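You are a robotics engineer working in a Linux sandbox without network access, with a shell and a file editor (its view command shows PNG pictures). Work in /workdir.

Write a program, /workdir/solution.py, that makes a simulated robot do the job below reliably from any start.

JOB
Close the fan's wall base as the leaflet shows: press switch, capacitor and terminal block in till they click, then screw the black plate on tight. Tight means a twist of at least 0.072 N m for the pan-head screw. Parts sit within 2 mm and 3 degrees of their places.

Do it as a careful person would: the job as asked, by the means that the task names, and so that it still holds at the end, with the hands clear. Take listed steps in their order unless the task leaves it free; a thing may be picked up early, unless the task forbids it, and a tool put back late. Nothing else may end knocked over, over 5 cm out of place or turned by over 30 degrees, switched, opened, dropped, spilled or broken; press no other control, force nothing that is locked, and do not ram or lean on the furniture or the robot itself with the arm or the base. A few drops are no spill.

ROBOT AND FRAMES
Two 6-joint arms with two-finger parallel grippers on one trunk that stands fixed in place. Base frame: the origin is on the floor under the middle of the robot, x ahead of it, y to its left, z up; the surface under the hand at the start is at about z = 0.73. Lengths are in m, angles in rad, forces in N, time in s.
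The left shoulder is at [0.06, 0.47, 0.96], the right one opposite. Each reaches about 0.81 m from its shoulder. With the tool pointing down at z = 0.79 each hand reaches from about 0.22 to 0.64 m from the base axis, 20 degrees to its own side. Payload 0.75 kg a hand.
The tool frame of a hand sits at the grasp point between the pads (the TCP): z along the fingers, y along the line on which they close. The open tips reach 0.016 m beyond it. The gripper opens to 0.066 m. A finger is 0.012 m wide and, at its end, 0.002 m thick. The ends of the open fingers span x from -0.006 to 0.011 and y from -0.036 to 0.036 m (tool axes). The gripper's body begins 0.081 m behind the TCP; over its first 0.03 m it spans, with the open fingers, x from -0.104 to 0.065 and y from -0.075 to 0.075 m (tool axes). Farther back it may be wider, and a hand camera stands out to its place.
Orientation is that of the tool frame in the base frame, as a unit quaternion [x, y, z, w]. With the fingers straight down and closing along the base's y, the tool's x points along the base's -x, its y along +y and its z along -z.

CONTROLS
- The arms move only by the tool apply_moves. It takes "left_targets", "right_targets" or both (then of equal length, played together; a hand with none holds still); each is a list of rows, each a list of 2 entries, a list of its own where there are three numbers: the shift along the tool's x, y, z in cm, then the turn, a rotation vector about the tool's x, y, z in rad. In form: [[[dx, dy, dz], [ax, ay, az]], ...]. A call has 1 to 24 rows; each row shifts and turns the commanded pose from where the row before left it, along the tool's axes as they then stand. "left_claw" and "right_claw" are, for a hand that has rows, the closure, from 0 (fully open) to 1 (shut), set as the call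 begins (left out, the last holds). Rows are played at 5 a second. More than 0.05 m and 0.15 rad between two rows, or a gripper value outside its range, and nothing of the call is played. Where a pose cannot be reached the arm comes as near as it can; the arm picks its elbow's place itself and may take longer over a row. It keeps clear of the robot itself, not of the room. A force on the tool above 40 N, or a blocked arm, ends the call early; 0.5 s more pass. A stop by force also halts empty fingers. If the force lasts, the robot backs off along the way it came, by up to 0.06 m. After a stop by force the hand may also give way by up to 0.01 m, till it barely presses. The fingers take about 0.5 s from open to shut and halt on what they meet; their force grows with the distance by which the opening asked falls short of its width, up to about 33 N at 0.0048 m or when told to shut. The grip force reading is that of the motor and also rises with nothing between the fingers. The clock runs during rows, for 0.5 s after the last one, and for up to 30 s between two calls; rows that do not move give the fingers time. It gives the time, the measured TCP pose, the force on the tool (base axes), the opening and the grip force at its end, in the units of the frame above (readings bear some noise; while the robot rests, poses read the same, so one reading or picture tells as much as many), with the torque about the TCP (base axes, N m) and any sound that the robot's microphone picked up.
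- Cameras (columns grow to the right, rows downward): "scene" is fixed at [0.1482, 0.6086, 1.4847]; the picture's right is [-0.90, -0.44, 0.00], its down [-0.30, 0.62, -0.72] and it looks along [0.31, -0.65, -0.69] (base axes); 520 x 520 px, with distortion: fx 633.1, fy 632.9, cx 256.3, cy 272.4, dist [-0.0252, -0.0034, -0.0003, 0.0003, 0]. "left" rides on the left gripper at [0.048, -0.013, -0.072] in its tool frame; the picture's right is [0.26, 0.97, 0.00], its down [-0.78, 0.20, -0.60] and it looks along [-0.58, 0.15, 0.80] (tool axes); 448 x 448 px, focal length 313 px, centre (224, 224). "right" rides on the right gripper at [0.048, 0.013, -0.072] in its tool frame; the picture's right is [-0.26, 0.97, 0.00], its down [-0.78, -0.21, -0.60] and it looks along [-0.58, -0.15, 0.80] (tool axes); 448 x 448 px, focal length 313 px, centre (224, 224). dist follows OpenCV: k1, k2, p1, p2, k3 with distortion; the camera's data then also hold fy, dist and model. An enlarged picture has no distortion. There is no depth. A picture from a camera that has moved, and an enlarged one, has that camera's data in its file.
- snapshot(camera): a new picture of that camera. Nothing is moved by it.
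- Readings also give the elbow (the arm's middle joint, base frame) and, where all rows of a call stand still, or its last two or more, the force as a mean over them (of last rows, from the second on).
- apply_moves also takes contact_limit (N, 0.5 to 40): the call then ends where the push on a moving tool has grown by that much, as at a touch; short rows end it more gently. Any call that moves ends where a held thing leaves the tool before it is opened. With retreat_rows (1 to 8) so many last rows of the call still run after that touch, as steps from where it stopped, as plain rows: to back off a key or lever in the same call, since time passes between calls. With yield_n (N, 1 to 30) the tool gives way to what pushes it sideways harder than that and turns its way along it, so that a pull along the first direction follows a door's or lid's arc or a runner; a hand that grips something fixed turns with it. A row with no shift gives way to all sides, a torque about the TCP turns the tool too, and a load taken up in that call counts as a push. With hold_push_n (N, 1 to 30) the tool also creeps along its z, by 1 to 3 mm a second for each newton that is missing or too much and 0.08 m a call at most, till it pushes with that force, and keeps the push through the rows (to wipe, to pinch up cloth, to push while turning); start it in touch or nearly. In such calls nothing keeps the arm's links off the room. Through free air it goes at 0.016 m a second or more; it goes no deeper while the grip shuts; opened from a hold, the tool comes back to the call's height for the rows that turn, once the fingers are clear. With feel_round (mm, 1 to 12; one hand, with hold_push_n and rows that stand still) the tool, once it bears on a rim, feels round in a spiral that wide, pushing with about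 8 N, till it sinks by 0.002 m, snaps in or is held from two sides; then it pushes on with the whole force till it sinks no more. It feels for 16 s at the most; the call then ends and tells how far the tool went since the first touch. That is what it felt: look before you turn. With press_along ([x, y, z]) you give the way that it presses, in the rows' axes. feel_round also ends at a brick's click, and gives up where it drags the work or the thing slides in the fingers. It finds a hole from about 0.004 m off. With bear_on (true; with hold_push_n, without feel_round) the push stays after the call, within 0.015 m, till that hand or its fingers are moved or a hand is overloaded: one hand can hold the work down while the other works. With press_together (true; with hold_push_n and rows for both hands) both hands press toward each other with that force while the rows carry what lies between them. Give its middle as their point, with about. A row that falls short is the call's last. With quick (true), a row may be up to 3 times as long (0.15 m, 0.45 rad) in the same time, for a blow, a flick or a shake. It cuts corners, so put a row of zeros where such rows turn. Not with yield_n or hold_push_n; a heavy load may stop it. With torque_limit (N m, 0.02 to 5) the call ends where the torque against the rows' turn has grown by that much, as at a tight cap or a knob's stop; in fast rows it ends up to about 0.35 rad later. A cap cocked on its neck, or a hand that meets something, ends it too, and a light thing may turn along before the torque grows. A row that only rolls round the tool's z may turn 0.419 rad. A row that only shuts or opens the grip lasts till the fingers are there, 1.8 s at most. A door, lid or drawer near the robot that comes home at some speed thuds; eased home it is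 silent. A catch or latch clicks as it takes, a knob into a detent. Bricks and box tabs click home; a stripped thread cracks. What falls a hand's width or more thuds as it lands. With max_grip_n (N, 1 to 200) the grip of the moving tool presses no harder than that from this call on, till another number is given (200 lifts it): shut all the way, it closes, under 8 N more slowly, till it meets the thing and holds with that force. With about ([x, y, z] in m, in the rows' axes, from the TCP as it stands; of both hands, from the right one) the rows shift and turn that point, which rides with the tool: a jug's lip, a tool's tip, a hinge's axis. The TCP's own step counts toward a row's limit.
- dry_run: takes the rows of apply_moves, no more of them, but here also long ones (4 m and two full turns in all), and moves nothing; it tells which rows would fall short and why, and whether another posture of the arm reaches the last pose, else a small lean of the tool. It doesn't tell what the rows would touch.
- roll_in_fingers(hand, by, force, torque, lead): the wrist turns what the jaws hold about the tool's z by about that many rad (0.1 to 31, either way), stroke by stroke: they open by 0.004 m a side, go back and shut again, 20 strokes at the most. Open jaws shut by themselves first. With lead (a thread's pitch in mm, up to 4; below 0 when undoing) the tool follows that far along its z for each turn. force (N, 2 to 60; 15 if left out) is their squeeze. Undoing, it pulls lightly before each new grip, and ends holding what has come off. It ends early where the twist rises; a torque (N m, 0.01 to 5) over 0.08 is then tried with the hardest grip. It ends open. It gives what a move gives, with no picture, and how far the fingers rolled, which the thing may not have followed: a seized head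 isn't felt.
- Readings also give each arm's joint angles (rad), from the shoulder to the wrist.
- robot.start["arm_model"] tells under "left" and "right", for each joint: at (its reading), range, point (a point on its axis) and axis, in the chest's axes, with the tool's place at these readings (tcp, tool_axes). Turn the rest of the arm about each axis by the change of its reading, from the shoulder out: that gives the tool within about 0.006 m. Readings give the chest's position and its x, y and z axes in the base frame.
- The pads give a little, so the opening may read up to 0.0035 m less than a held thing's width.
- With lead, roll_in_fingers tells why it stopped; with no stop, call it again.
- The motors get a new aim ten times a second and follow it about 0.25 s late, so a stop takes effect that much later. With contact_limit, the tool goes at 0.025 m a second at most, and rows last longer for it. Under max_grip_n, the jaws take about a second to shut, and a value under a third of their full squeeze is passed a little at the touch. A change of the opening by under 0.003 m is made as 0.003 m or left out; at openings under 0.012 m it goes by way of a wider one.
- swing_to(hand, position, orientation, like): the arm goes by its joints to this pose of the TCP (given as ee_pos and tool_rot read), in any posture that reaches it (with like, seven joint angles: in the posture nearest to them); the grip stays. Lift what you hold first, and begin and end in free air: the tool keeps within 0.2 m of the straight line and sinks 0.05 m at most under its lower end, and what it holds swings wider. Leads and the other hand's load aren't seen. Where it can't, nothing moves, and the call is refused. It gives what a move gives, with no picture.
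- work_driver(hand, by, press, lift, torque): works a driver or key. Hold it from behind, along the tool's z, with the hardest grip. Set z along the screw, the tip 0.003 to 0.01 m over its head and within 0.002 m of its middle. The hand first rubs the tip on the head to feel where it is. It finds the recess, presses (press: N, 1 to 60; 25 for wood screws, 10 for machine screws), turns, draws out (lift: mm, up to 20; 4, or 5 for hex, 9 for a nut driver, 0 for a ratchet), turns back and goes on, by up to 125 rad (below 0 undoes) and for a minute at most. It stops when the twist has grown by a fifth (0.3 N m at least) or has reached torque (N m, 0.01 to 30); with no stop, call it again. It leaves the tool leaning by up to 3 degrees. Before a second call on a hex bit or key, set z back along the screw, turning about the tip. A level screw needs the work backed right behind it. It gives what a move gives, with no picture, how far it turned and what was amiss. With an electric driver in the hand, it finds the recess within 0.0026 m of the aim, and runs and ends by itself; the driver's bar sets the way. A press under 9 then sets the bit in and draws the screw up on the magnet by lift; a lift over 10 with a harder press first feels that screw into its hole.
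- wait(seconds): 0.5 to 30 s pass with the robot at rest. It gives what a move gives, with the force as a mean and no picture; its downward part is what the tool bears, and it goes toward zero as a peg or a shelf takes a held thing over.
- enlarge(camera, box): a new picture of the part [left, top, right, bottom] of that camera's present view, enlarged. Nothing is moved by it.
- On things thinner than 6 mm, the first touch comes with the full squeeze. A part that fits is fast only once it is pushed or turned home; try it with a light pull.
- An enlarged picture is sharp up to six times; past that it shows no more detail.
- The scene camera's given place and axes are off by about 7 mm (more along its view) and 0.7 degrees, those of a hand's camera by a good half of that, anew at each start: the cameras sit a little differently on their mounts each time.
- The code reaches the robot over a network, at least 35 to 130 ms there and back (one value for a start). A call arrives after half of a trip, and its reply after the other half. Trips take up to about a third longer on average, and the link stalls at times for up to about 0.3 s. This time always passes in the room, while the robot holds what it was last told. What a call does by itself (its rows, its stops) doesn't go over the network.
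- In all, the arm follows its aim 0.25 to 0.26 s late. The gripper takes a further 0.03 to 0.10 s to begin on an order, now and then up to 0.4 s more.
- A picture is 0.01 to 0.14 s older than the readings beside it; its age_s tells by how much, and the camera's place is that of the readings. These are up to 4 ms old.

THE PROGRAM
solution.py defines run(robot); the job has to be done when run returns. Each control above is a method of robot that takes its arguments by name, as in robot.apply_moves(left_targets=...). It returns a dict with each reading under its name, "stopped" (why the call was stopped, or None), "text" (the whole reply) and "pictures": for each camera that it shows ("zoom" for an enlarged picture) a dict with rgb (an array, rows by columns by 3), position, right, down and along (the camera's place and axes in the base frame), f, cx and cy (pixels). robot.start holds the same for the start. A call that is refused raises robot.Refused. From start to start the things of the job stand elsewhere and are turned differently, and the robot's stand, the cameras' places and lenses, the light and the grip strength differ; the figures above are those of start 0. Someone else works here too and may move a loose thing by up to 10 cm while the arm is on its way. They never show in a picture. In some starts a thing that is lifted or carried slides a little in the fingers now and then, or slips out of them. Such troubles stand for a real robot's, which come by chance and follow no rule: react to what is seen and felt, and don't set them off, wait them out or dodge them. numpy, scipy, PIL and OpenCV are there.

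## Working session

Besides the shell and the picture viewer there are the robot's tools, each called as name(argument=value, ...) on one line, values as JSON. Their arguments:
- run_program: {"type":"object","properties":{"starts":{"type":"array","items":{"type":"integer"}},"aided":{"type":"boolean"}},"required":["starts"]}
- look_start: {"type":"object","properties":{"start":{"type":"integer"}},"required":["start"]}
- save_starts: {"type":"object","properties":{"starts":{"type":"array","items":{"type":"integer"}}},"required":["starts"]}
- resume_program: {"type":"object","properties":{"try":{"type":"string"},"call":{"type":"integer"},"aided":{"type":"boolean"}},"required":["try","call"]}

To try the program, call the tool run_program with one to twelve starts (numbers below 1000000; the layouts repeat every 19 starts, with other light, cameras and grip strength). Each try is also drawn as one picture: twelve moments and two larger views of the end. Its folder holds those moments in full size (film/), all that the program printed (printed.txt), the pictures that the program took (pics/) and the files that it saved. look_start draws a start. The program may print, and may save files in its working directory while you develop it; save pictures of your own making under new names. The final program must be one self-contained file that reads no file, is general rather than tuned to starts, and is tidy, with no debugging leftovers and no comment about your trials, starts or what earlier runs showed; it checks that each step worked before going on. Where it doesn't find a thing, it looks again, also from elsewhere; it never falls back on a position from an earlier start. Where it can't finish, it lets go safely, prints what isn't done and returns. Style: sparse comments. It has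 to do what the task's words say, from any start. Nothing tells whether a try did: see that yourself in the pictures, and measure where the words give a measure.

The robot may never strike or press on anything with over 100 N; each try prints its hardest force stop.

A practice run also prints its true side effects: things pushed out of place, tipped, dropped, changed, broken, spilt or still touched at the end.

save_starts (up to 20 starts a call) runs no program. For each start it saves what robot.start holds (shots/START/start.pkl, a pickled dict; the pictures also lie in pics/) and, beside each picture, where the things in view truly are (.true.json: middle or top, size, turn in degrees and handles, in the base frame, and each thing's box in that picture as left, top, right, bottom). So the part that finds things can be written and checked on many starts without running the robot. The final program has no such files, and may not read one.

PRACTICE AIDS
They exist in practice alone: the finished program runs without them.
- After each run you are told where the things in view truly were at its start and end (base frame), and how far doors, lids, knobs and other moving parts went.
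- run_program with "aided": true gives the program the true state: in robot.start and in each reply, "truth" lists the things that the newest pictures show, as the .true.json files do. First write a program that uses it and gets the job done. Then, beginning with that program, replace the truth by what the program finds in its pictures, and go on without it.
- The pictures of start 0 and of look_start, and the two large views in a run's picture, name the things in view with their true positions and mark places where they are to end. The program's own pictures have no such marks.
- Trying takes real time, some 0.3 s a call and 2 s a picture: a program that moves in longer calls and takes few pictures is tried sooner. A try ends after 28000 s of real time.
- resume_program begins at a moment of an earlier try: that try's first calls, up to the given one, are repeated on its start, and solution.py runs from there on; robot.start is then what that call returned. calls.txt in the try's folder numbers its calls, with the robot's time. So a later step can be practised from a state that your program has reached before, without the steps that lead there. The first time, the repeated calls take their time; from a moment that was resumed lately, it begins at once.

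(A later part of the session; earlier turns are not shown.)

View /workdir/runs/055_start1/sheet.png

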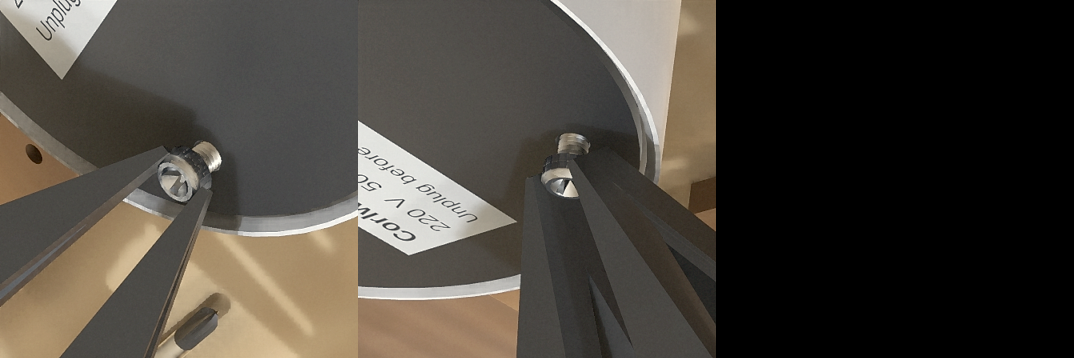

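```bash
cd /workdir; wc -l lib/*.py; free -m; ls runs | tail -20
```

```text
   122 lib/a_geom.py
   154 lib/b_arm.py
   302 lib/c_vision.py
    67 lib/d_things.py
   169 lib/d_types.py
    76 lib/e_world.py
   352 lib/f_rig.py
   199 lib/g_bench.py
   215 lib/h_hand.py
   198 lib/i_plate.py
   228 lib/i_screws.py
   236 lib/j_job.py
    69 lib/z_dev.py
  2387 total
               total        used        free      shared  buff/cache   available
Mem:            3984         289        3754          13         129        3695
Swap:              0           0           0
053_start10
053_start11
053_start12
053_start13
053_start14
053_start15
053_start16
053_start17
053_start18
054_start0
054_start1
054_start2
054_start3
054_start4
054_start5
054_start6
054_start7
054_start8
054_start9
055_start1
```

```bash
cd /workdir; cat lib/i_screws.py
```

```text
# The screws: dropped into their holes by the left hand, then turned between the fingertips

TIGHT = 0.072
LEAD = 0.8 * MM / (2 * np.pi)
HEAD_TOP, HEAD_HEIGHT, SCREW_TIP = 8 * MM, 4.2 * MM, -8.2 * MM
STANDING = 4.8 * MM
HOLE_EDGES = [("any", arc(0 * Z, 3, 24))]
RING_EDGES = [("any", np.vstack([arc(8 * Z, 3.6, 32), arc(8 * Z, 2.85, 28)]))]
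ROUND_HEAD = 15 * MM
WRIST = 2.85


def screw_at(boss, height):
    """The pose of an upright screw whose head is some way above the plate."""
    return frame(np.array([*boss, PLATE_TOP]) * MM + Z * (height + HEAD_HEIGHT - HEAD_TOP))


def recess(view, pose):
    """The look of a head's recess, as a unit vector."""
    patch = sample(np.log(view.rgb.mean(2) + 20), overhead(view, carry(pose, Z * HEAD_TOP), 2.6 * MM, 0.1 * MM)[1])
    patch = (blur(patch, 1) - blur(patch, 5))[np.hypot(*np.mgrid[-26:27, -26:27]) < 24]
    return unit(patch - patch.mean())


class Screws:
    def __init__(self, bench, hand):
        self.bench, self.rig, self.hand = bench, bench.rig, hand
        self.twists = {}

    def side_views(self, hole):
        """Views of the held screw, each placed by the hole that it shows; the tool's pose in them; the right camera's pose."""
        rig, tool = self.rig, self.rig.left.pose()
        views, sights, good = [], [], []
        across = tool[:3, 1] * np.sign(tool[:3, 1] @ (rig.right.shoulder - hole))
        ahead = unit(tool[:3, 2] * (1, 1, 0))
        for side in (None, across + 0.7 * Z, across + 1.2 * ahead + Z, ahead + Z, across - 0.6 * ahead + Z):
            shot = Shot(rig, rig.left) if side is None else rig.look(rig.right, hole, 0.17, side=side, avoid=sights)
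            view, now = shot.zoom(hole + Z * 0.009, 0.022), rig.left.pose()
            sights.append(unit(hole - view.pose[:3, 3]))
            view.hide_fingers(now, rig.left.gap, 0.7 * MM if side is None else 0)
            fingers, view.hidden = view.hidden, view.hidden | view.mask([carry(now @ self.hand.hold, solid) for solid in SCREW.solids])
            score, guess = match([view], lambda *_: HOLE_EDGES, [frame(hole)], 5 * MM, (5 * MM, 5 * MM, 0), 0.25 * MM)[0]
            seen, _, share = fit(lambda *_: HOLE_EDGES, [view], guess, spread_of(MM, 0.01), np.array([0.6, 0.4, 0.3, 0.2]) * MM, floor=0.01)
            share *= view.shows(view.project(carry(seen, HOLE_EDGES[0][1][:, :3]))).mean() ** 0.5
            log("hole", shot.arm.side, (seen[:3, 3] - hole) * 1000, sights[-1], "score %.2f share %.2f" % (score, share))  # dbg
            keep_view(view, "hole", carry(seen, HOLE_EDGES[0][1][:, :3]), pose=seen)  # dbg
            if score + share > 0.88 and share > 0.4:
                view.pose, view.hidden = tool @ inv(now) @ moved(view.pose, hole - seen[:3, 3]), fingers * (side is None)
                views.append(view)
                good.append(sights[-1])
            if any(angle(a, b) > 35 * DEG for a in good for b in good):
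                return views, tool, moved(shot.tool @ shot.arm.lens(), hole - seen[:3, 3])
        raise Trouble("a hole in the plate cannot be seen")

    def insert(self, boss):
        rig, hand, arm = self.rig, self.hand, self.rig.left
        goal = hand.fetch(SCREW, lambda: [rig.housing @ screw_at(boss, 6 * MM) @ spin for spin in SCREW.spins])
        hole = carry(rig.housing, np.array([*boss, PLATE_TOP]) * MM)
        hand.bring(goal, 19 * MM)
        offset = np.zeros(3)
        for _ in range(6):
            rig.settle(arm, hole + offset + Z * 11 * MM, carry(hand.hold, Z * SCREW_TIP), 1.5 * MM, 2)
            views, tool, camera = self.side_views(hole)
            seen, share = SCREW.search_in_fingers(views, moved(tool @ hand.hold, -offset), tool, spread_of(2 * MM, 0.12))
            [keep_view(view, "side", carry(seen, SCREW.corners), pose=seen) for view in views]  # dbg
            log("side", (carry(seen, Z * SCREW_TIP) - hole) * 1000, "believed", (carry(tool @ hand.hold, Z * SCREW_TIP) - offset - hole) * 1000, seen[:3, 2], "share %.2f" % share)  # dbg
            if share < 0.4:
                raise Trouble("the screw cannot be seen in the fingers")
            offset = carry(tool @ hand.hold, Z * 5 * MM) - carry(seen, Z * 5 * MM)
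            hand.hold = inv(tool) @ moved(seen, offset)
            if angle(seen[:3, 2], Z) > 8 * DEG:
                upright = frame(goal[:3, 3], rot(np.cross(seen[:3, 2], Z)) @ seen[:3, :3])
                rig.glide(arm, moved(upright, offset + Z * 19 * MM) @ inv(hand.hold), pace=5 * MM, rest=1)
            elif self.dip(hole, offset, camera):
                hand.let_go()
                return
        raise Trouble("the screw does not go into its hole")

    def dip(self, hole, offset, camera):
        """Lower the held screw's tip into a hole that the arm meets at an offset. Tells if it went in; if not, it is lifted again."""
        rig, arm = self.rig, self.rig.left
        tip = carry(self.hand.hold, Z * SCREW_TIP)
        rig.lower(arm, hole + offset + Z * 1.5 * MM, tip, 0.4 * MM)
        for depth in (1.2, 3.5, 6.5, 6.5):
            step = hole + offset - Z * depth * MM - carry(arm.pose(), tip)
            log("   dip", depth, step * 1000)  # dbg
            if depth > 4 and step[2] < -6 * MM or norm(step[:2]) > 2.5 * MM:
                break
            if step[2] < -MM:
                rig.creep(arm, step, tip, free=False)
        view = Shot(rig, rig.right).zoom(hole + Z * 0.008, 0.022)
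        view.pose, felt = camera, moved(arm.pose() @ self.hand.hold, -offset)
        seen, _, share = SCREW.refine([view], felt, spread_of(0.7 * MM, 0.15), sunk=hole[2] + MM)
        miss = carry(felt, Z * SCREW_TIP) - hole
        keep_view(view, "in", carry(seen, SCREW.corners), pose=seen)  # dbg
        log("in", (carry(seen, Z * SCREW_TIP) - hole) * 1000, miss * 1000, seen[:3, 2], "share %.2f" % share)  # dbg
        if miss[2] < -4 * MM and share > 0.3 and norm((carry(seen, Z * SCREW_TIP) - hole)[:2]) < 2.5 * MM and seen[2, 2] > 0.97:
            return True
        rig.shift(arm, Z * 0.012, 4, free=False)
        return False

    def is_in(self, boss):
        """Look from several sides whether a screw stands in a hole; if none does, look for it nearby."""
        rig, pose = self.rig, self.rig.housing @ screw_at(boss, STANDING / 2)
        for side in (Z, (-0.4, 0.3, 1), (0.2, 0.4, 1)):
            rig.look(rig.left, pose[:3, 3], 0.14, side=side)
            if self.find_head(rig.left, pose, 4 * MM):
                return True
        self.bench.recover(pose[:3, 3])
        return False

    def find_head(self, arm, pose, window=3 * MM):
        """A screw's pose by the ring on its head, and the look of its recess; None if it is not seen."""
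        view = Shot(self.rig, arm).zoom(carry(pose, Z * HEAD_TOP), 0.012)

        def edges(view, T):
            return RING_EDGES + [("any", *silhouette(view, T, SCREW.solids[:1], 8))]

        guess = match([view], edges, [pose], 0.012, (window, window, 0), 0.2 * MM)[0][1]
        sight = unit(carry(guess, Z * HEAD_TOP) - view.pose[:3, 3])
        reaches = np.array([0.5, 0.4, 0.3, 0.25, 0.2, 0.15]) * MM
        fits = [fit(lambda *_: RING_EDGES, [view], moved(guess, sight * d * MM), spread_of(3 * MM, 0.02), reaches) for d in (0, -4, 4)]
        seen, _, share = max(fits, key=lambda result: result[2])
        keep_view(view, "head", carry(seen, RING_EDGES[0][1][:, :3]), pose=seen)  # dbg
        log("head", (seen - pose)[:3, 3] * 1000, "share %.2f" % share)  # dbg
        return (frame(carry(seen, Z * HEAD_TOP) - Z * HEAD_TOP), recess(view, seen)) if share > 0.62 else None

    def roll(self, arm, to, gap, push=0.0):
        """Set the fingers, then roll the wrist alone to an angle that grows clockwise, bearing down meanwhile."""
        idle = arm.aim(arm.q)
        bearing = arm.bearing(arm.q, -Z * push, Z * TIP[2])
        commands = [idle] * (2 if gap else 3) + [bearing] + [np.r_[command[:5], arm.sign * to] for command in (bearing, idle)]
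        reply = self.rig.play({arm: commands}, gap=gap)
        arm.lead = np.zeros(6)
        return reply

    def feel(self, arm, by, steps):
        """Roll the wrist slowly on; gives the mean torque against it."""
        torques = []
        for _ in range(steps):
            commands = [arm.command + np.eye(6)[5] * arm.sign * by / steps * k / 3 for k in (1, 2, 3)]
            torques.append(self.rig.play({arm: commands})[arm.side + "_ft_torque"][2])
        return np.mean(torques[1:])

    def straddle(self, boss):
        """Put the nearer hand round a head.

        Gives the arm, the screw's pose, the plate's level as felt, and the middle and length of the wrist's sweep
        within which lowered fingers keep off the rim.
        """
        rig = self.rig
        pose, outward = rig.housing @ screw_at(boss, STANDING / 2), np.array(boss) - (0, 60.5 if boss[1] > 0 else -84.5)
        tool = frame(carry(pose, Z * 0.002), leaning(yaw_of(rig.housing) + np.arctan2(outward[1], outward[0]), 0))
        arm = min(rig.arms, key=lambda arm: norm(arm.shoulder - tool[:3, 3]))
        inward = arm.sign * (arm.solve(tool) - arm.errors[:6])[5]
        first, last = max(inward - 1.4, -WRIST), min(inward + 1.4, WRIST)
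        tool = tool @ turn(Z * ((first + last) / 2 - inward))
        rig.park(rig.other(arm))
        rig.travel(arm, moved(tool, Z * 0.055), gap=ROUND_HEAD)
        rig.glide(arm, moved(tool, Z * (TIP[2] + 0.013)), pace=8 * MM, rest=1)
        for to in ((first + last) / 2, first, last):
            self.roll(arm, to, ROUND_HEAD)
            found = self.find_head(arm, pose, 6 * MM)
            if found:
                break
        else:
            raise Trouble("a screw's head cannot be seen")
        self.roll(arm, (first + last) / 2, ROUND_HEAD)
        pose, tips = found[0], Z * TIP[2]
        level = np.r_[pose[:2, 3], TABLE + PLATE_TOP * MM]
        rig.lower(arm, level + Z * 4 * MM, tips)
        rig.lean_on(arm, -Z * 5, tips, arm.joints(moved(arm.pose(), level - carry(arm.pose(), tips))))
        floor = carry(arm.pose(), tips)[2]
        log("floor", arm.side, (floor - level[2]) / MM, "head over it", (pose[2, 3] + HEAD_TOP - HEAD_HEIGHT - floor) / MM, first, last)  # dbg
        rig.lean_on(arm, Z * 0.5, tips)
        rig.settle(arm, np.r_[pose[:2, 3], floor + 3.5 * MM], tips, height=1)
        return arm, pose, floor, (first + last) / 2, last - first

    def tighten(self, boss):
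        """Run a screw down stroke by stroke, then turn on till it has held against the hardest grip several times."""
        rig = self.rig
        arm, pose, floor, middle, sweep = self.straddle(boss)
        idle = self.feel(arm, 0.4, 8)
        before, stalls, unseen, twists = None, 0, 0, []
        height = pose[2, 3] + HEAD_TOP - HEAD_HEIGHT - floor
        for count in range(70):
            strokes = [(0, 2 * WRIST, 1.9), (middle, 0.75 * np.pi, 0.65 if sweep > 2.3 else 9), (middle, 1.14, 0.5)]
            centre, length = next(((c, a) for c, a, least in strokes if height > least * MM and not stalls), (middle, np.pi / 4))
            last = length == np.pi / 4
            self.roll(arm, centre - length / 2, ROUND_HEAD)
            found = self.find_head(arm, pose)
            unseen = 0 if found else unseen + 1
            if unseen > 3:
                raise Trouble("a screw's head cannot be seen")
            pose, look = found or (pose, None)
            height = pose[2, 3] + HEAD_TOP - HEAD_HEIGHT - floor
            likeness = 0 if before is None or look is None else before @ look
            stalls += likeness > 0.35 and (last or height < 1.2 * MM)
            log("stroke %.2f height %.2f like %.2f stalls %d" % (length, height / MM, likeness, stalls), twists, screw_truth(pose))  # dbg
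            if stalls >= 6 and np.max(twists, initial=0) >= TIGHT or stalls >= 11:
                break
            level = max(height + 0.3 * MM, 2.9 * MM) if length > np.pi else max(height, 0) + 0.7 * MM
            if rig.settle(arm, np.r_[pose[:2, 3], floor + level], np.array([(2 if last else 0.7) * MM, 0, TIP[2]]), height=1.2) > 2 * MM:
                log("   not there")  # dbg
                rig.reset(arm)
                before = None
                continue
            log("   at", (carry(arm.pose(), Z * TIP[2]) - np.r_[pose[:2, 3], floor]) * 1000)  # dbg
            try:
                if last and stalls:
                    self.roll(arm, centre - length / 2, 0.0)
                    twists.append(self.feel(arm, length, 5) - idle)
                else:
                    self.roll(arm, centre + length / 2, 0.0, min(2.5 + count / 3, 6) * (length > np.pi and height > 3.5 * MM))
            except Trouble as trouble:
                log("stroke:", trouble)  # dbg
                look = None
            log("   grip %.1f" % (arm.gap / MM), (carry(arm.pose(), Z * TIP[2]) - np.r_[pose[:2, 3], floor]) * 1000)  # dbg
            before = look if 6.8 * MM < arm.gap < 9 * MM else None
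            height -= length * LEAD
        rig.rise(arm)
        if stalls < 6 or height > 2 * MM:
            raise Trouble("a screw does not go home")
        self.twists[boss] = max(twists, default=0.0)
        self.bench.fitted.append(Thing(SCREW, screw_at(boss, 0)))
        self.bench.chart()
        if arm is rig.right:
            rig.park(arm)
```

```bash
cd /workdir; cat lib/f_rig.py
```

```text
# The robot: moving, looking, and calibrating both arms on the housing

ARM_SPREAD = np.r_[0.025, 0.02, 0.03, 0.05, 0.035, 0.07, 0, 0.001, 0.001, 0.004, 0.004, 0.01,
                   np.full(3, 0.3 * MM), np.full(3, 0.003), 1.5 * MM]
JITTER = np.repeat([[0.4 * MM, 0.0015, 0.1 * MM, 0.002], [0.4 * MM, 0.0015, 0.1 * MM, 0.0003]], 3, 1)
HOUSING, BOARD = 0, 1


def parking(arm):
    return frame((0.34, -0.4 * arm.sign, 0.99), leaning(0.25 * arm.sign, 0))


class Shot:
    """The pictures that a hand's camera takes from one place."""

    def __init__(self, rig, arm):
        rig.refresh()
        rig.stale = True
        self.robot, self.arm, self.q, self.gap = rig.robot, arm, arm.q.copy(), arm.gap
        self.tool = arm.pose()
        self.views = []

    def add(self, picture):
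        view = View(picture, self.tool @ self.arm.lens(), self.arm.white)
        view.hide_fingers(self.tool, self.gap, 0.7 * MM)
        self.views.append(view)
        return view

    def whole(self):
        return self.add(self.robot.snapshot(camera=self.arm.side)["pictures"][self.arm.side])

    def zoom(self, point, radius):
        v = carry(inv(self.tool @ self.arm.lens()), point)
        f = self.arm.f / max(v[2], 0.02)
        half = int(np.clip(radius * f, 38, 224))
        left, top = (int(c) for c in np.clip(224 + f * v[:2] - half, 0, 448 - 2 * half))
        reply = self.robot.enlarge(camera=self.arm.side, box=[left, top, left + 2 * half, top + 2 * half])
        return self.add(reply["pictures"]["zoom"])

    def place(self, tool):
        self.tool = tool
        for view in self.views:
            view.pose = tool @ self.arm.lens()


class Rig:
    def __init__(self, robot):
        self.robot = robot
        self.left, self.right = self.arms = Arm("left", robot.start), Arm("right", robot.start)
        self.places = np.array([(0.5, -0.1, 0.0)] * 2)
        self.doubt = np.diag(np.r_[ARM_SPREAD, ARM_SPREAD, np.zeros(6)] ** 2)
        self.unsettle(0.1, 0.2, MM)
        self.world = World()
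        self.clicked = self.stale = False

    @property
    def housing(self):
        return flat_frame(*self.places[HOUSING])

    @property
    def board(self):
        return flat_frame(*self.places[BOARD])

    def other(self, arm):
        return self.right if arm is self.left else self.left

    def take(self, reply):
        for arm in self.arms:
            arm.read(reply)
        self.stale = False
        self.clicked |= bool(re.search(r"heard:.*(snap|click)", reply["text"]))
        return reply

    def swing(self, arm, command):
        T = arm.chain(command)[2]
        self.take(self.robot.swing_to(hand=arm.side, position=T[:3, 3].tolist(), like=np.insert(command, 2, 0).tolist(),
                                      orientation=Rotation.from_matrix(T[:3, :3]).as_quat().tolist()))
        arm.command = command

    def reset(self, arm):
        """Give an arm a known command where it stands."""
        arm.drift = np.zeros(6)
        try:
            self.swing(arm, arm.aim(arm.q))
        except self.robot.Refused:
            arm.command = arm.q.copy()
        arm.lead = np.zeros(6)

    def play(self, paths, gap=None, rest=0, **options):
        """Run the arms' commands through lists of joint vectors, all of one length."""
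        rows = {arm: [] for arm in paths}
        for commands in zip(*paths.values()):
            n = max(arm.rows_to(command) for arm, command in zip(paths, commands))
            for arm, command in zip(paths, commands):
                poses = [arm.chain(c)[2] for c in np.linspace(arm.command, command, n + 1)]
                rows[arm] += [(twist(inv(a) @ b).reshape(2, 3) * [[100], [1]]).round(8).tolist() for a, b in zip(poses, poses[1:])]
                arm.command, arm.lead = command, arm.lead + command - arm.command
        for arm in paths:
            rows[arm] += [[[0, 0, 0], [0, 0, 0]]] * rest
            if gap is not None:
                arm.squeezing = gap == 0
                options[arm.side + "_claw"] = float(np.clip(1 - gap / WIDEST, 0, 1))
        for i in range(0, len(rows[arm]), 24):
            reply = self.take(self.robot.apply_moves(**{a.side + "_targets": r[i:i + 24] for a, r in rows.items()}, **options))
            if reply["stopped"] or "out of reach" in reply["text"]:
                for arm in paths:
                    self.reset(arm)
                raise Trouble(f"a move was stopped: {reply['stopped'] or 'out of reach'}")
        return reply

    @staticmethod
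    def commands(arm, course):
        """Commands that lead an arm along a course of readings, and the way each joint goes last."""
        commands, way, mark = [], np.zeros(6), arm.q.copy()
        for q in course:
            going = abs(q - mark) > 0.0008
            way, mark = np.where(going, np.sign(q - mark), way), np.where(going, q, mark)
            commands.append(np.where(way != 0, arm.aim(q, way), arm.command))
        return commands, way

    def follow(self, arm, course, free=True, **options):
        commands, way = self.commands(arm, course)
        reply = self.play({arm: commands}, **options)
        arm.lead = np.where(way != 0, way * arm.band(arm.q), arm.lead)
        arm.learn(0.55 * free)
        return reply

    def glide(self, arm, T, pace=20 * MM, **options):
        """Move the tool straight to a pose, at a pace per row."""
        here = arm.pose()
        step = twist(inv(here) @ T)
        n = 1 + int(max(norm(step[:3]) / pace, norm(step[3:]) / 0.1))
        return self.follow(arm, [arm.joints(blend(here, T, (i + 1) / n)) for i in range(n)], **options)

    def shift(self, arm, by, rows=1, free=True, **options):
        """Shift the command without turning it, which the arm follows most finely."""
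        T, q, band = moved(arm.chain(arm.command)[2], arm.errors[18] * Z), arm.q, arm.band(arm.q)
        commands = [arm.solve(moved(T, by * (i + 1) / rows)) for i in range(rows)]
        if np.isnan(commands).any():
            raise Trouble(f"a place is beyond the {arm.side} arm's reach")
        lead = arm.lead + commands[-1] - arm.command
        reply = self.play({arm: commands}, **options)
        gone = arm.q - q - CREEP * np.clip(lead, -band, band)
        lead = np.clip(lead - (arm.q - q), -band, band)
        arm.lead = np.where(abs(gone) > 0.001, lead + np.clip(abs(gone) / 0.004, 0.5, 1) * (np.sign(gone) * band - lead), lead)
        arm.learn(0.6 * free)
        return reply

    def creep(self, arm, step, point=TIP, **options):
        by = arm.shift_for(step, point)
        return self.shift(arm, by, 1 + int(norm(by) / (3 * MM)), rest=1, **options)

    def refresh(self):
        """Read the arms anew if they had time to creep."""
        if self.stale:
            self.take(self.robot.wait(seconds=0.5))

    def settle(self, arm, goal, point=TIP, within=0.6 * MM, tries=8, height=0.5):
        """Bring a point of the tool to a place close by, a miss in z weighed by height. Gives the miss that is left."""
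        self.refresh()
        for left in range(tries, -1, -1):
            miss = goal - carry(arm.pose(), point)
            off = norm(miss * (1, 1, height))
            if off < within * (1 + 0.1 * (tries - left)) or not left:
                log("settle %d off %.1f" % (tries - left, off / MM)) if tries > 3 else None  # dbg
                return off
            self.creep(arm, 0.9 * miss, point)

    def lower(self, arm, goal, point=TIP, within=0.8 * MM):
        """Bring a point of the tool straight down to a goal."""
        for height in (22, 16, 10, 5, 2):
            if carry(arm.pose(), point)[2] > goal[2] + (height + 2) * MM:
                self.settle(arm, goal + Z * height * MM, point, within * (1.2 + height / 10), 2)
        return self.settle(arm, goal, point, within)

    def lean_on(self, arm, forces, point=TIP, start=None, rows=3):
        """Bear on what the tool touches with about these forces, one after the other."""
        q, commands = arm.q if start is None else start, [arm.command]
        for force in np.atleast_2d(forces):
            commands += list(np.linspace(commands[-1], arm.bearing(q, force, point), rows + 1)[1:])
        reply = self.play({arm: commands[1:]}, rest=1)
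        arm.lead = np.clip(commands[-1] - arm.aim(arm.q), -arm.band(q), arm.band(q))
        return reply

    def wiggle(self, arm, push, point, start, sideways):
        """Bear down and nudge to all sides, so that a held thing finds its seat."""
        self.lean_on(arm, [sideways * heading(a) - Z * push for a in np.arange(9) * np.pi / 4] + [-Z * push], point, start, 2)

    def jaws(self, arm, gap, **options):
        return self.play({arm: [arm.command]}, gap=gap, rest=2, **options)

    def find_lens(self, arm, picture):
        """Place a hand's camera on its gripper by the outline of the open fingers. Tells if they were seen."""
        view, edges = View(picture, arm.mount), finger_edges(arm.gap)
        T, _, share = fit(lambda *_: [("dark", edges)], [view], np.eye(4), spread_of(3 * MM, 0.007),
                          np.array([2, 1.5, 1, 0.6, 0.4, 0.3]) * MM, match_fingers(view, edges))
        log("lens", arm.side, twist(T) * 1000, share)  # dbg
        if share > 0.55:
            arm.mount, arm.lens_found = inv(T) @ arm.mount, True
        return arm.lens_found

    def state(self):
        return np.r_[self.left.errors, self.right.errors, self.places.ravel()]

    def sighted(self, arm, q, which, x):
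        """A thing's pose in an arm's camera under a state; its slope by the state, and the scatter about it."""
        first = 19 * self.arms.index(arm)
        own = np.r_[first:first + 19, np.arange(3) + 38 + 3 * which]
        middle = frame(Z * 0.05 * (which == HOUSING))

        def seen(v):
            camera = arm.pose(q, v[:19]) @ from_twist(v[22:28]) @ arm.lens(v[:19])
            return inv(camera) @ flat_frame(*v[19:22]) @ middle @ from_twist(v[28:]) @ inv(middle)

        v = np.r_[x[own], np.zeros(12)]
        T, J = seen(v), np.zeros((6, len(x)))
        slope = np.array([twist(inv(T) @ seen(v + d)) for d in np.eye(len(v)) * 1e-4]).T / 1e-4
        J[:, own] = slope[:, :22]
        return T, J, slope[:, 22:] * JITTER[which] ** 2 @ slope[:, 22:].T

    def register(self, shot, edges, which=HOUSING):
        """Fit the housing or the board in a shot, and correct its place and the arm's model. Tells if it was seen."""
        shot.place(shot.arm.pose(shot.q))
        _, J, scatter = self.sighted(shot.arm, shot.q, which, self.state())
        expected, spread = flat_frame(*self.places[which]), J @ self.doubt @ J.T + scatter
        unsure = np.sqrt(np.trace(spread[:2, :2]) + 0.01 * spread[5, 5])
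        guess = find_shell(shot.views[0], expected, spread, unsure) if which == HOUSING and unsure > 4 * MM else None
        reaches = [r * MM for r in (7, 5, 4, 3, 2.5, 2, 1.5, 1, 0.7, 0.5) if r * MM < 3 * unsure + MM]
        T, information, share = fit(edges, shot.views, expected, spread, reaches, guess)
        surprise = twist(inv(expected) @ T)
        odd = np.sqrt(surprise @ np.linalg.solve(spread, surprise))
        log("register", shot.arm.side, which, "unsure %.1f share %.2f odd %.1f" % (unsure / MM, share, odd))  # dbg
        if share < 0.5 or odd > 7:
            return False
        noise = np.linalg.inv(information + np.eye(6))
        self.sightings.append((shot.arm, shot.q, which, inv(shot.views[0].pose) @ T, noise))
        self.adjust()
        shot.place(flat_frame(*self.places[which]) @ inv(T) @ shot.tool)
        if len(self.sightings) > 14:
            self.unsettle(0, 0)
        return True

    def adjust(self):
        """Solve for the arms' errors and the places from the sightings since the things last moved."""
        x0, doubt = self.prior
        x = self.state()
        for _ in range(3):
            slopes, misses, noises = [], [], []
            for arm, q, which, seen, noise in self.sightings:
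                T, J, scatter = self.sighted(arm, q, which, x)
                slopes.append(J)
                misses.append(twist(inv(T) @ seen))
                noises.append(noise + scatter)
            J = np.vstack(slopes)
            gain = doubt @ J.T @ np.linalg.inv(J @ doubt @ J.T + block_diag(*noises))
            step = x0 + gain @ (np.concatenate(misses) + J @ (x - x0)) - x
            x = x + step
            if abs(step).max() < 0.003:
                break
        self.left.errors, self.right.errors, self.places = x[:19], x[19:38], x[38:].reshape(2, 3)
        self.doubt = doubt - gain @ J @ doubt

    def unsettle(self, shift, turn, play=0.0):
        """Allow for the board having slid with the housing, and for the housing's play in its cradle."""
        self.doubt = (self.doubt + self.doubt.T) / 2
        self.doubt[38:, 38:] += np.kron(np.ones((2, 2)), np.diag([shift, shift, turn]) ** 2)
        self.doubt[38:41, 38:41] += np.diag([play, play, play / 0.1]) ** 2
        self.prior, self.sightings = (self.state(), self.doubt), []

    def clearance(self, arm, q):
        """The room between an arm at these readings and all else."""
        other = self.other(arm)
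        T = arm.pose(q)
        own, others = (np.vstack([a.limbs(j), carry(a.pose(j), BULK)]) for a, j in ((arm, q), (other, other.q)))
        room = [self.world.room(T[None], arm.gap)[0], self.world.above(own[:LIMB_POINTS], True).min() - 0.04,
                norm(own[:, None] - others).min() - 0.07]
        if arm.held is not None:
            room.append(self.world.above(carry(T, arm.held), True).min())
        return min(room)

    def leg(self, arm, start, goal):
        """A free course of readings, raised at the shoulder where it has to be; None if there is none."""
        n = 5 + int(abs(goal - start).max() / 0.1)
        share = np.arange(1, n + 1) / n
        ends = self.clearance(arm, start), self.clearance(arm, goal)
        needed = np.minimum(0.025, np.minimum(ends[0] + 0.04 * share, ends[1] + 0.04 * (1 - share)) - 2 * MM)
        direct = start + share[:, None] * (goal - start)
        for rise in (0, 0.08, 0.16, 0.3, 0.5):
            lift = rise * np.eye(6)[1]
            if all(self.clearance(arm, q - lift) >= need for q, need in zip(direct, needed)):
                return list(direct) if rise == 0 else [start - lift, *(direct - lift), goal - lift / 2, goal]
        return None

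    def route(self, arm, goal):
        """A course of readings to a goal, if need be by way of the parking place."""
        course, via = self.leg(arm, arm.q, goal), arm.joints(parking(arm))
        if course is None:
            first, second = self.leg(arm, arm.q, via), self.leg(arm, via, goal)
            course = first and second and first + second
        if course is None:
            raise Trouble(f"the {arm.side} arm finds no free way")
        return course

    def travel(self, arm, T, **options):
        self.reset(arm)
        self.follow(arm, self.route(arm, arm.joints(T)), **options)

    def rise(self, arm, height=0.045, pace=10 * MM):
        """Lift the tool, as straight up as the arm's reach allows."""
        T = arm.pose()
        inward = unit((arm.shoulder - T[:3, 3]) * (1, 1, 0))
        ways = [moved(T, height * (Z + k * inward)) for k in (0, 0.2, 0.5)] + [moved(T, Z * height / 2)]
        self.glide(arm, next((way for way in ways if arm.slack(way) > 0), T), pace=pace, rest=1)

    def park(self, arm):
        if norm(twist(inv(parking(arm)) @ arm.pose())) > 0.05:
            self.travel(arm, parking(arm))

    def shadow(self, arm, target, sights):
        """Which sights to a target pass through a hand."""
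        points = carry(inv(arm.pose()), target - sights[:, None] * np.arange(10, 160, 8)[:, None] * MM) - TIP
        return ((abs(points[..., 2] + 0.1) < 0.105) & (norm(points[..., :2]) < 0.015 - 0.7 * points[..., 2])).any(1)

    def vantage(self, arm, target, distance, side=(0, 0, 1), roll=None, avoid=(), pixel=(215, 190)):
        """The way to a place where the camera sees a target from about the given side, not along earlier sights."""
        sights = np.array([-Z] + [heading(a) * np.sin(b) - Z * np.cos(b)
                                  for b in np.arange(10, 71, 10) * DEG for a in np.arange(0, 360, 20) * DEG])
        cost = angle(-sights, np.array(side, float)) + sum(2 * np.maximum(0, 0.6 - angle(sights, sight)) for sight in avoid)
        cost += 2 * (self.world.hides(target, sights) | self.shadow(self.other(arm), target, sights))
        k, rolls, farther = (grid.ravel() for grid in np.meshgrid(range(len(sights)), np.arange(0, 360, 15) * DEG, (0, 0.04, 0.08, 0.14)))
        right = unit(np.cross(sights[k], np.c_[np.cos(rolls), np.sin(rolls), 0 * rolls]))
        T = np.tile(np.eye(4), (len(k), 1, 1))
        T[:, :3, :3] = np.stack([right, np.cross(sights[k], right), sights[k]], -1)
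        T[:, :3, 3] = target - (distance + farther)[:, None] * sights[k]
        T = T @ from_twist(np.array([0, 0, 0, pixel[1] - 224, 224 - pixel[0], 0]) / 313) @ inv(arm.lens())
        slack, q = arm.slack(T), arm.solve(T)
        cost = cost[k] + 8 * farther + 0.05 * np.nan_to_num(abs(q - arm.q).sum(1)) - np.minimum(slack, 0.25)
        others = carry(self.other(arm).pose(), BULK)
        cost += 3 * (norm(carry(T, np.outer((0, -0.1), Z))[:, :, None] - others).min((1, 2)) < 0.13)
        if roll is not None:
            cost += 0.5 * abs(wrap(rolls - roll))
        for k in np.argsort(cost + 100 * (slack < 0.08))[:1200]:
            if slack[k] >= 0.08 and self.clearance(arm, q[k] - arm.errors[:6]) > 0.02:
                try:
                    return self.route(arm, arm.joints(T[k]))
                except Trouble:
                    continue
        raise OutOfReach(f"the {arm.side} camera cannot be brought to look")

    def look(self, arm, target, distance, **wishes):
        self.follow(arm, self.vantage(arm, target, distance, **wishes), gap=None if arm.held is not None else WIDEST, rest=2)
        return Shot(self, arm)
```

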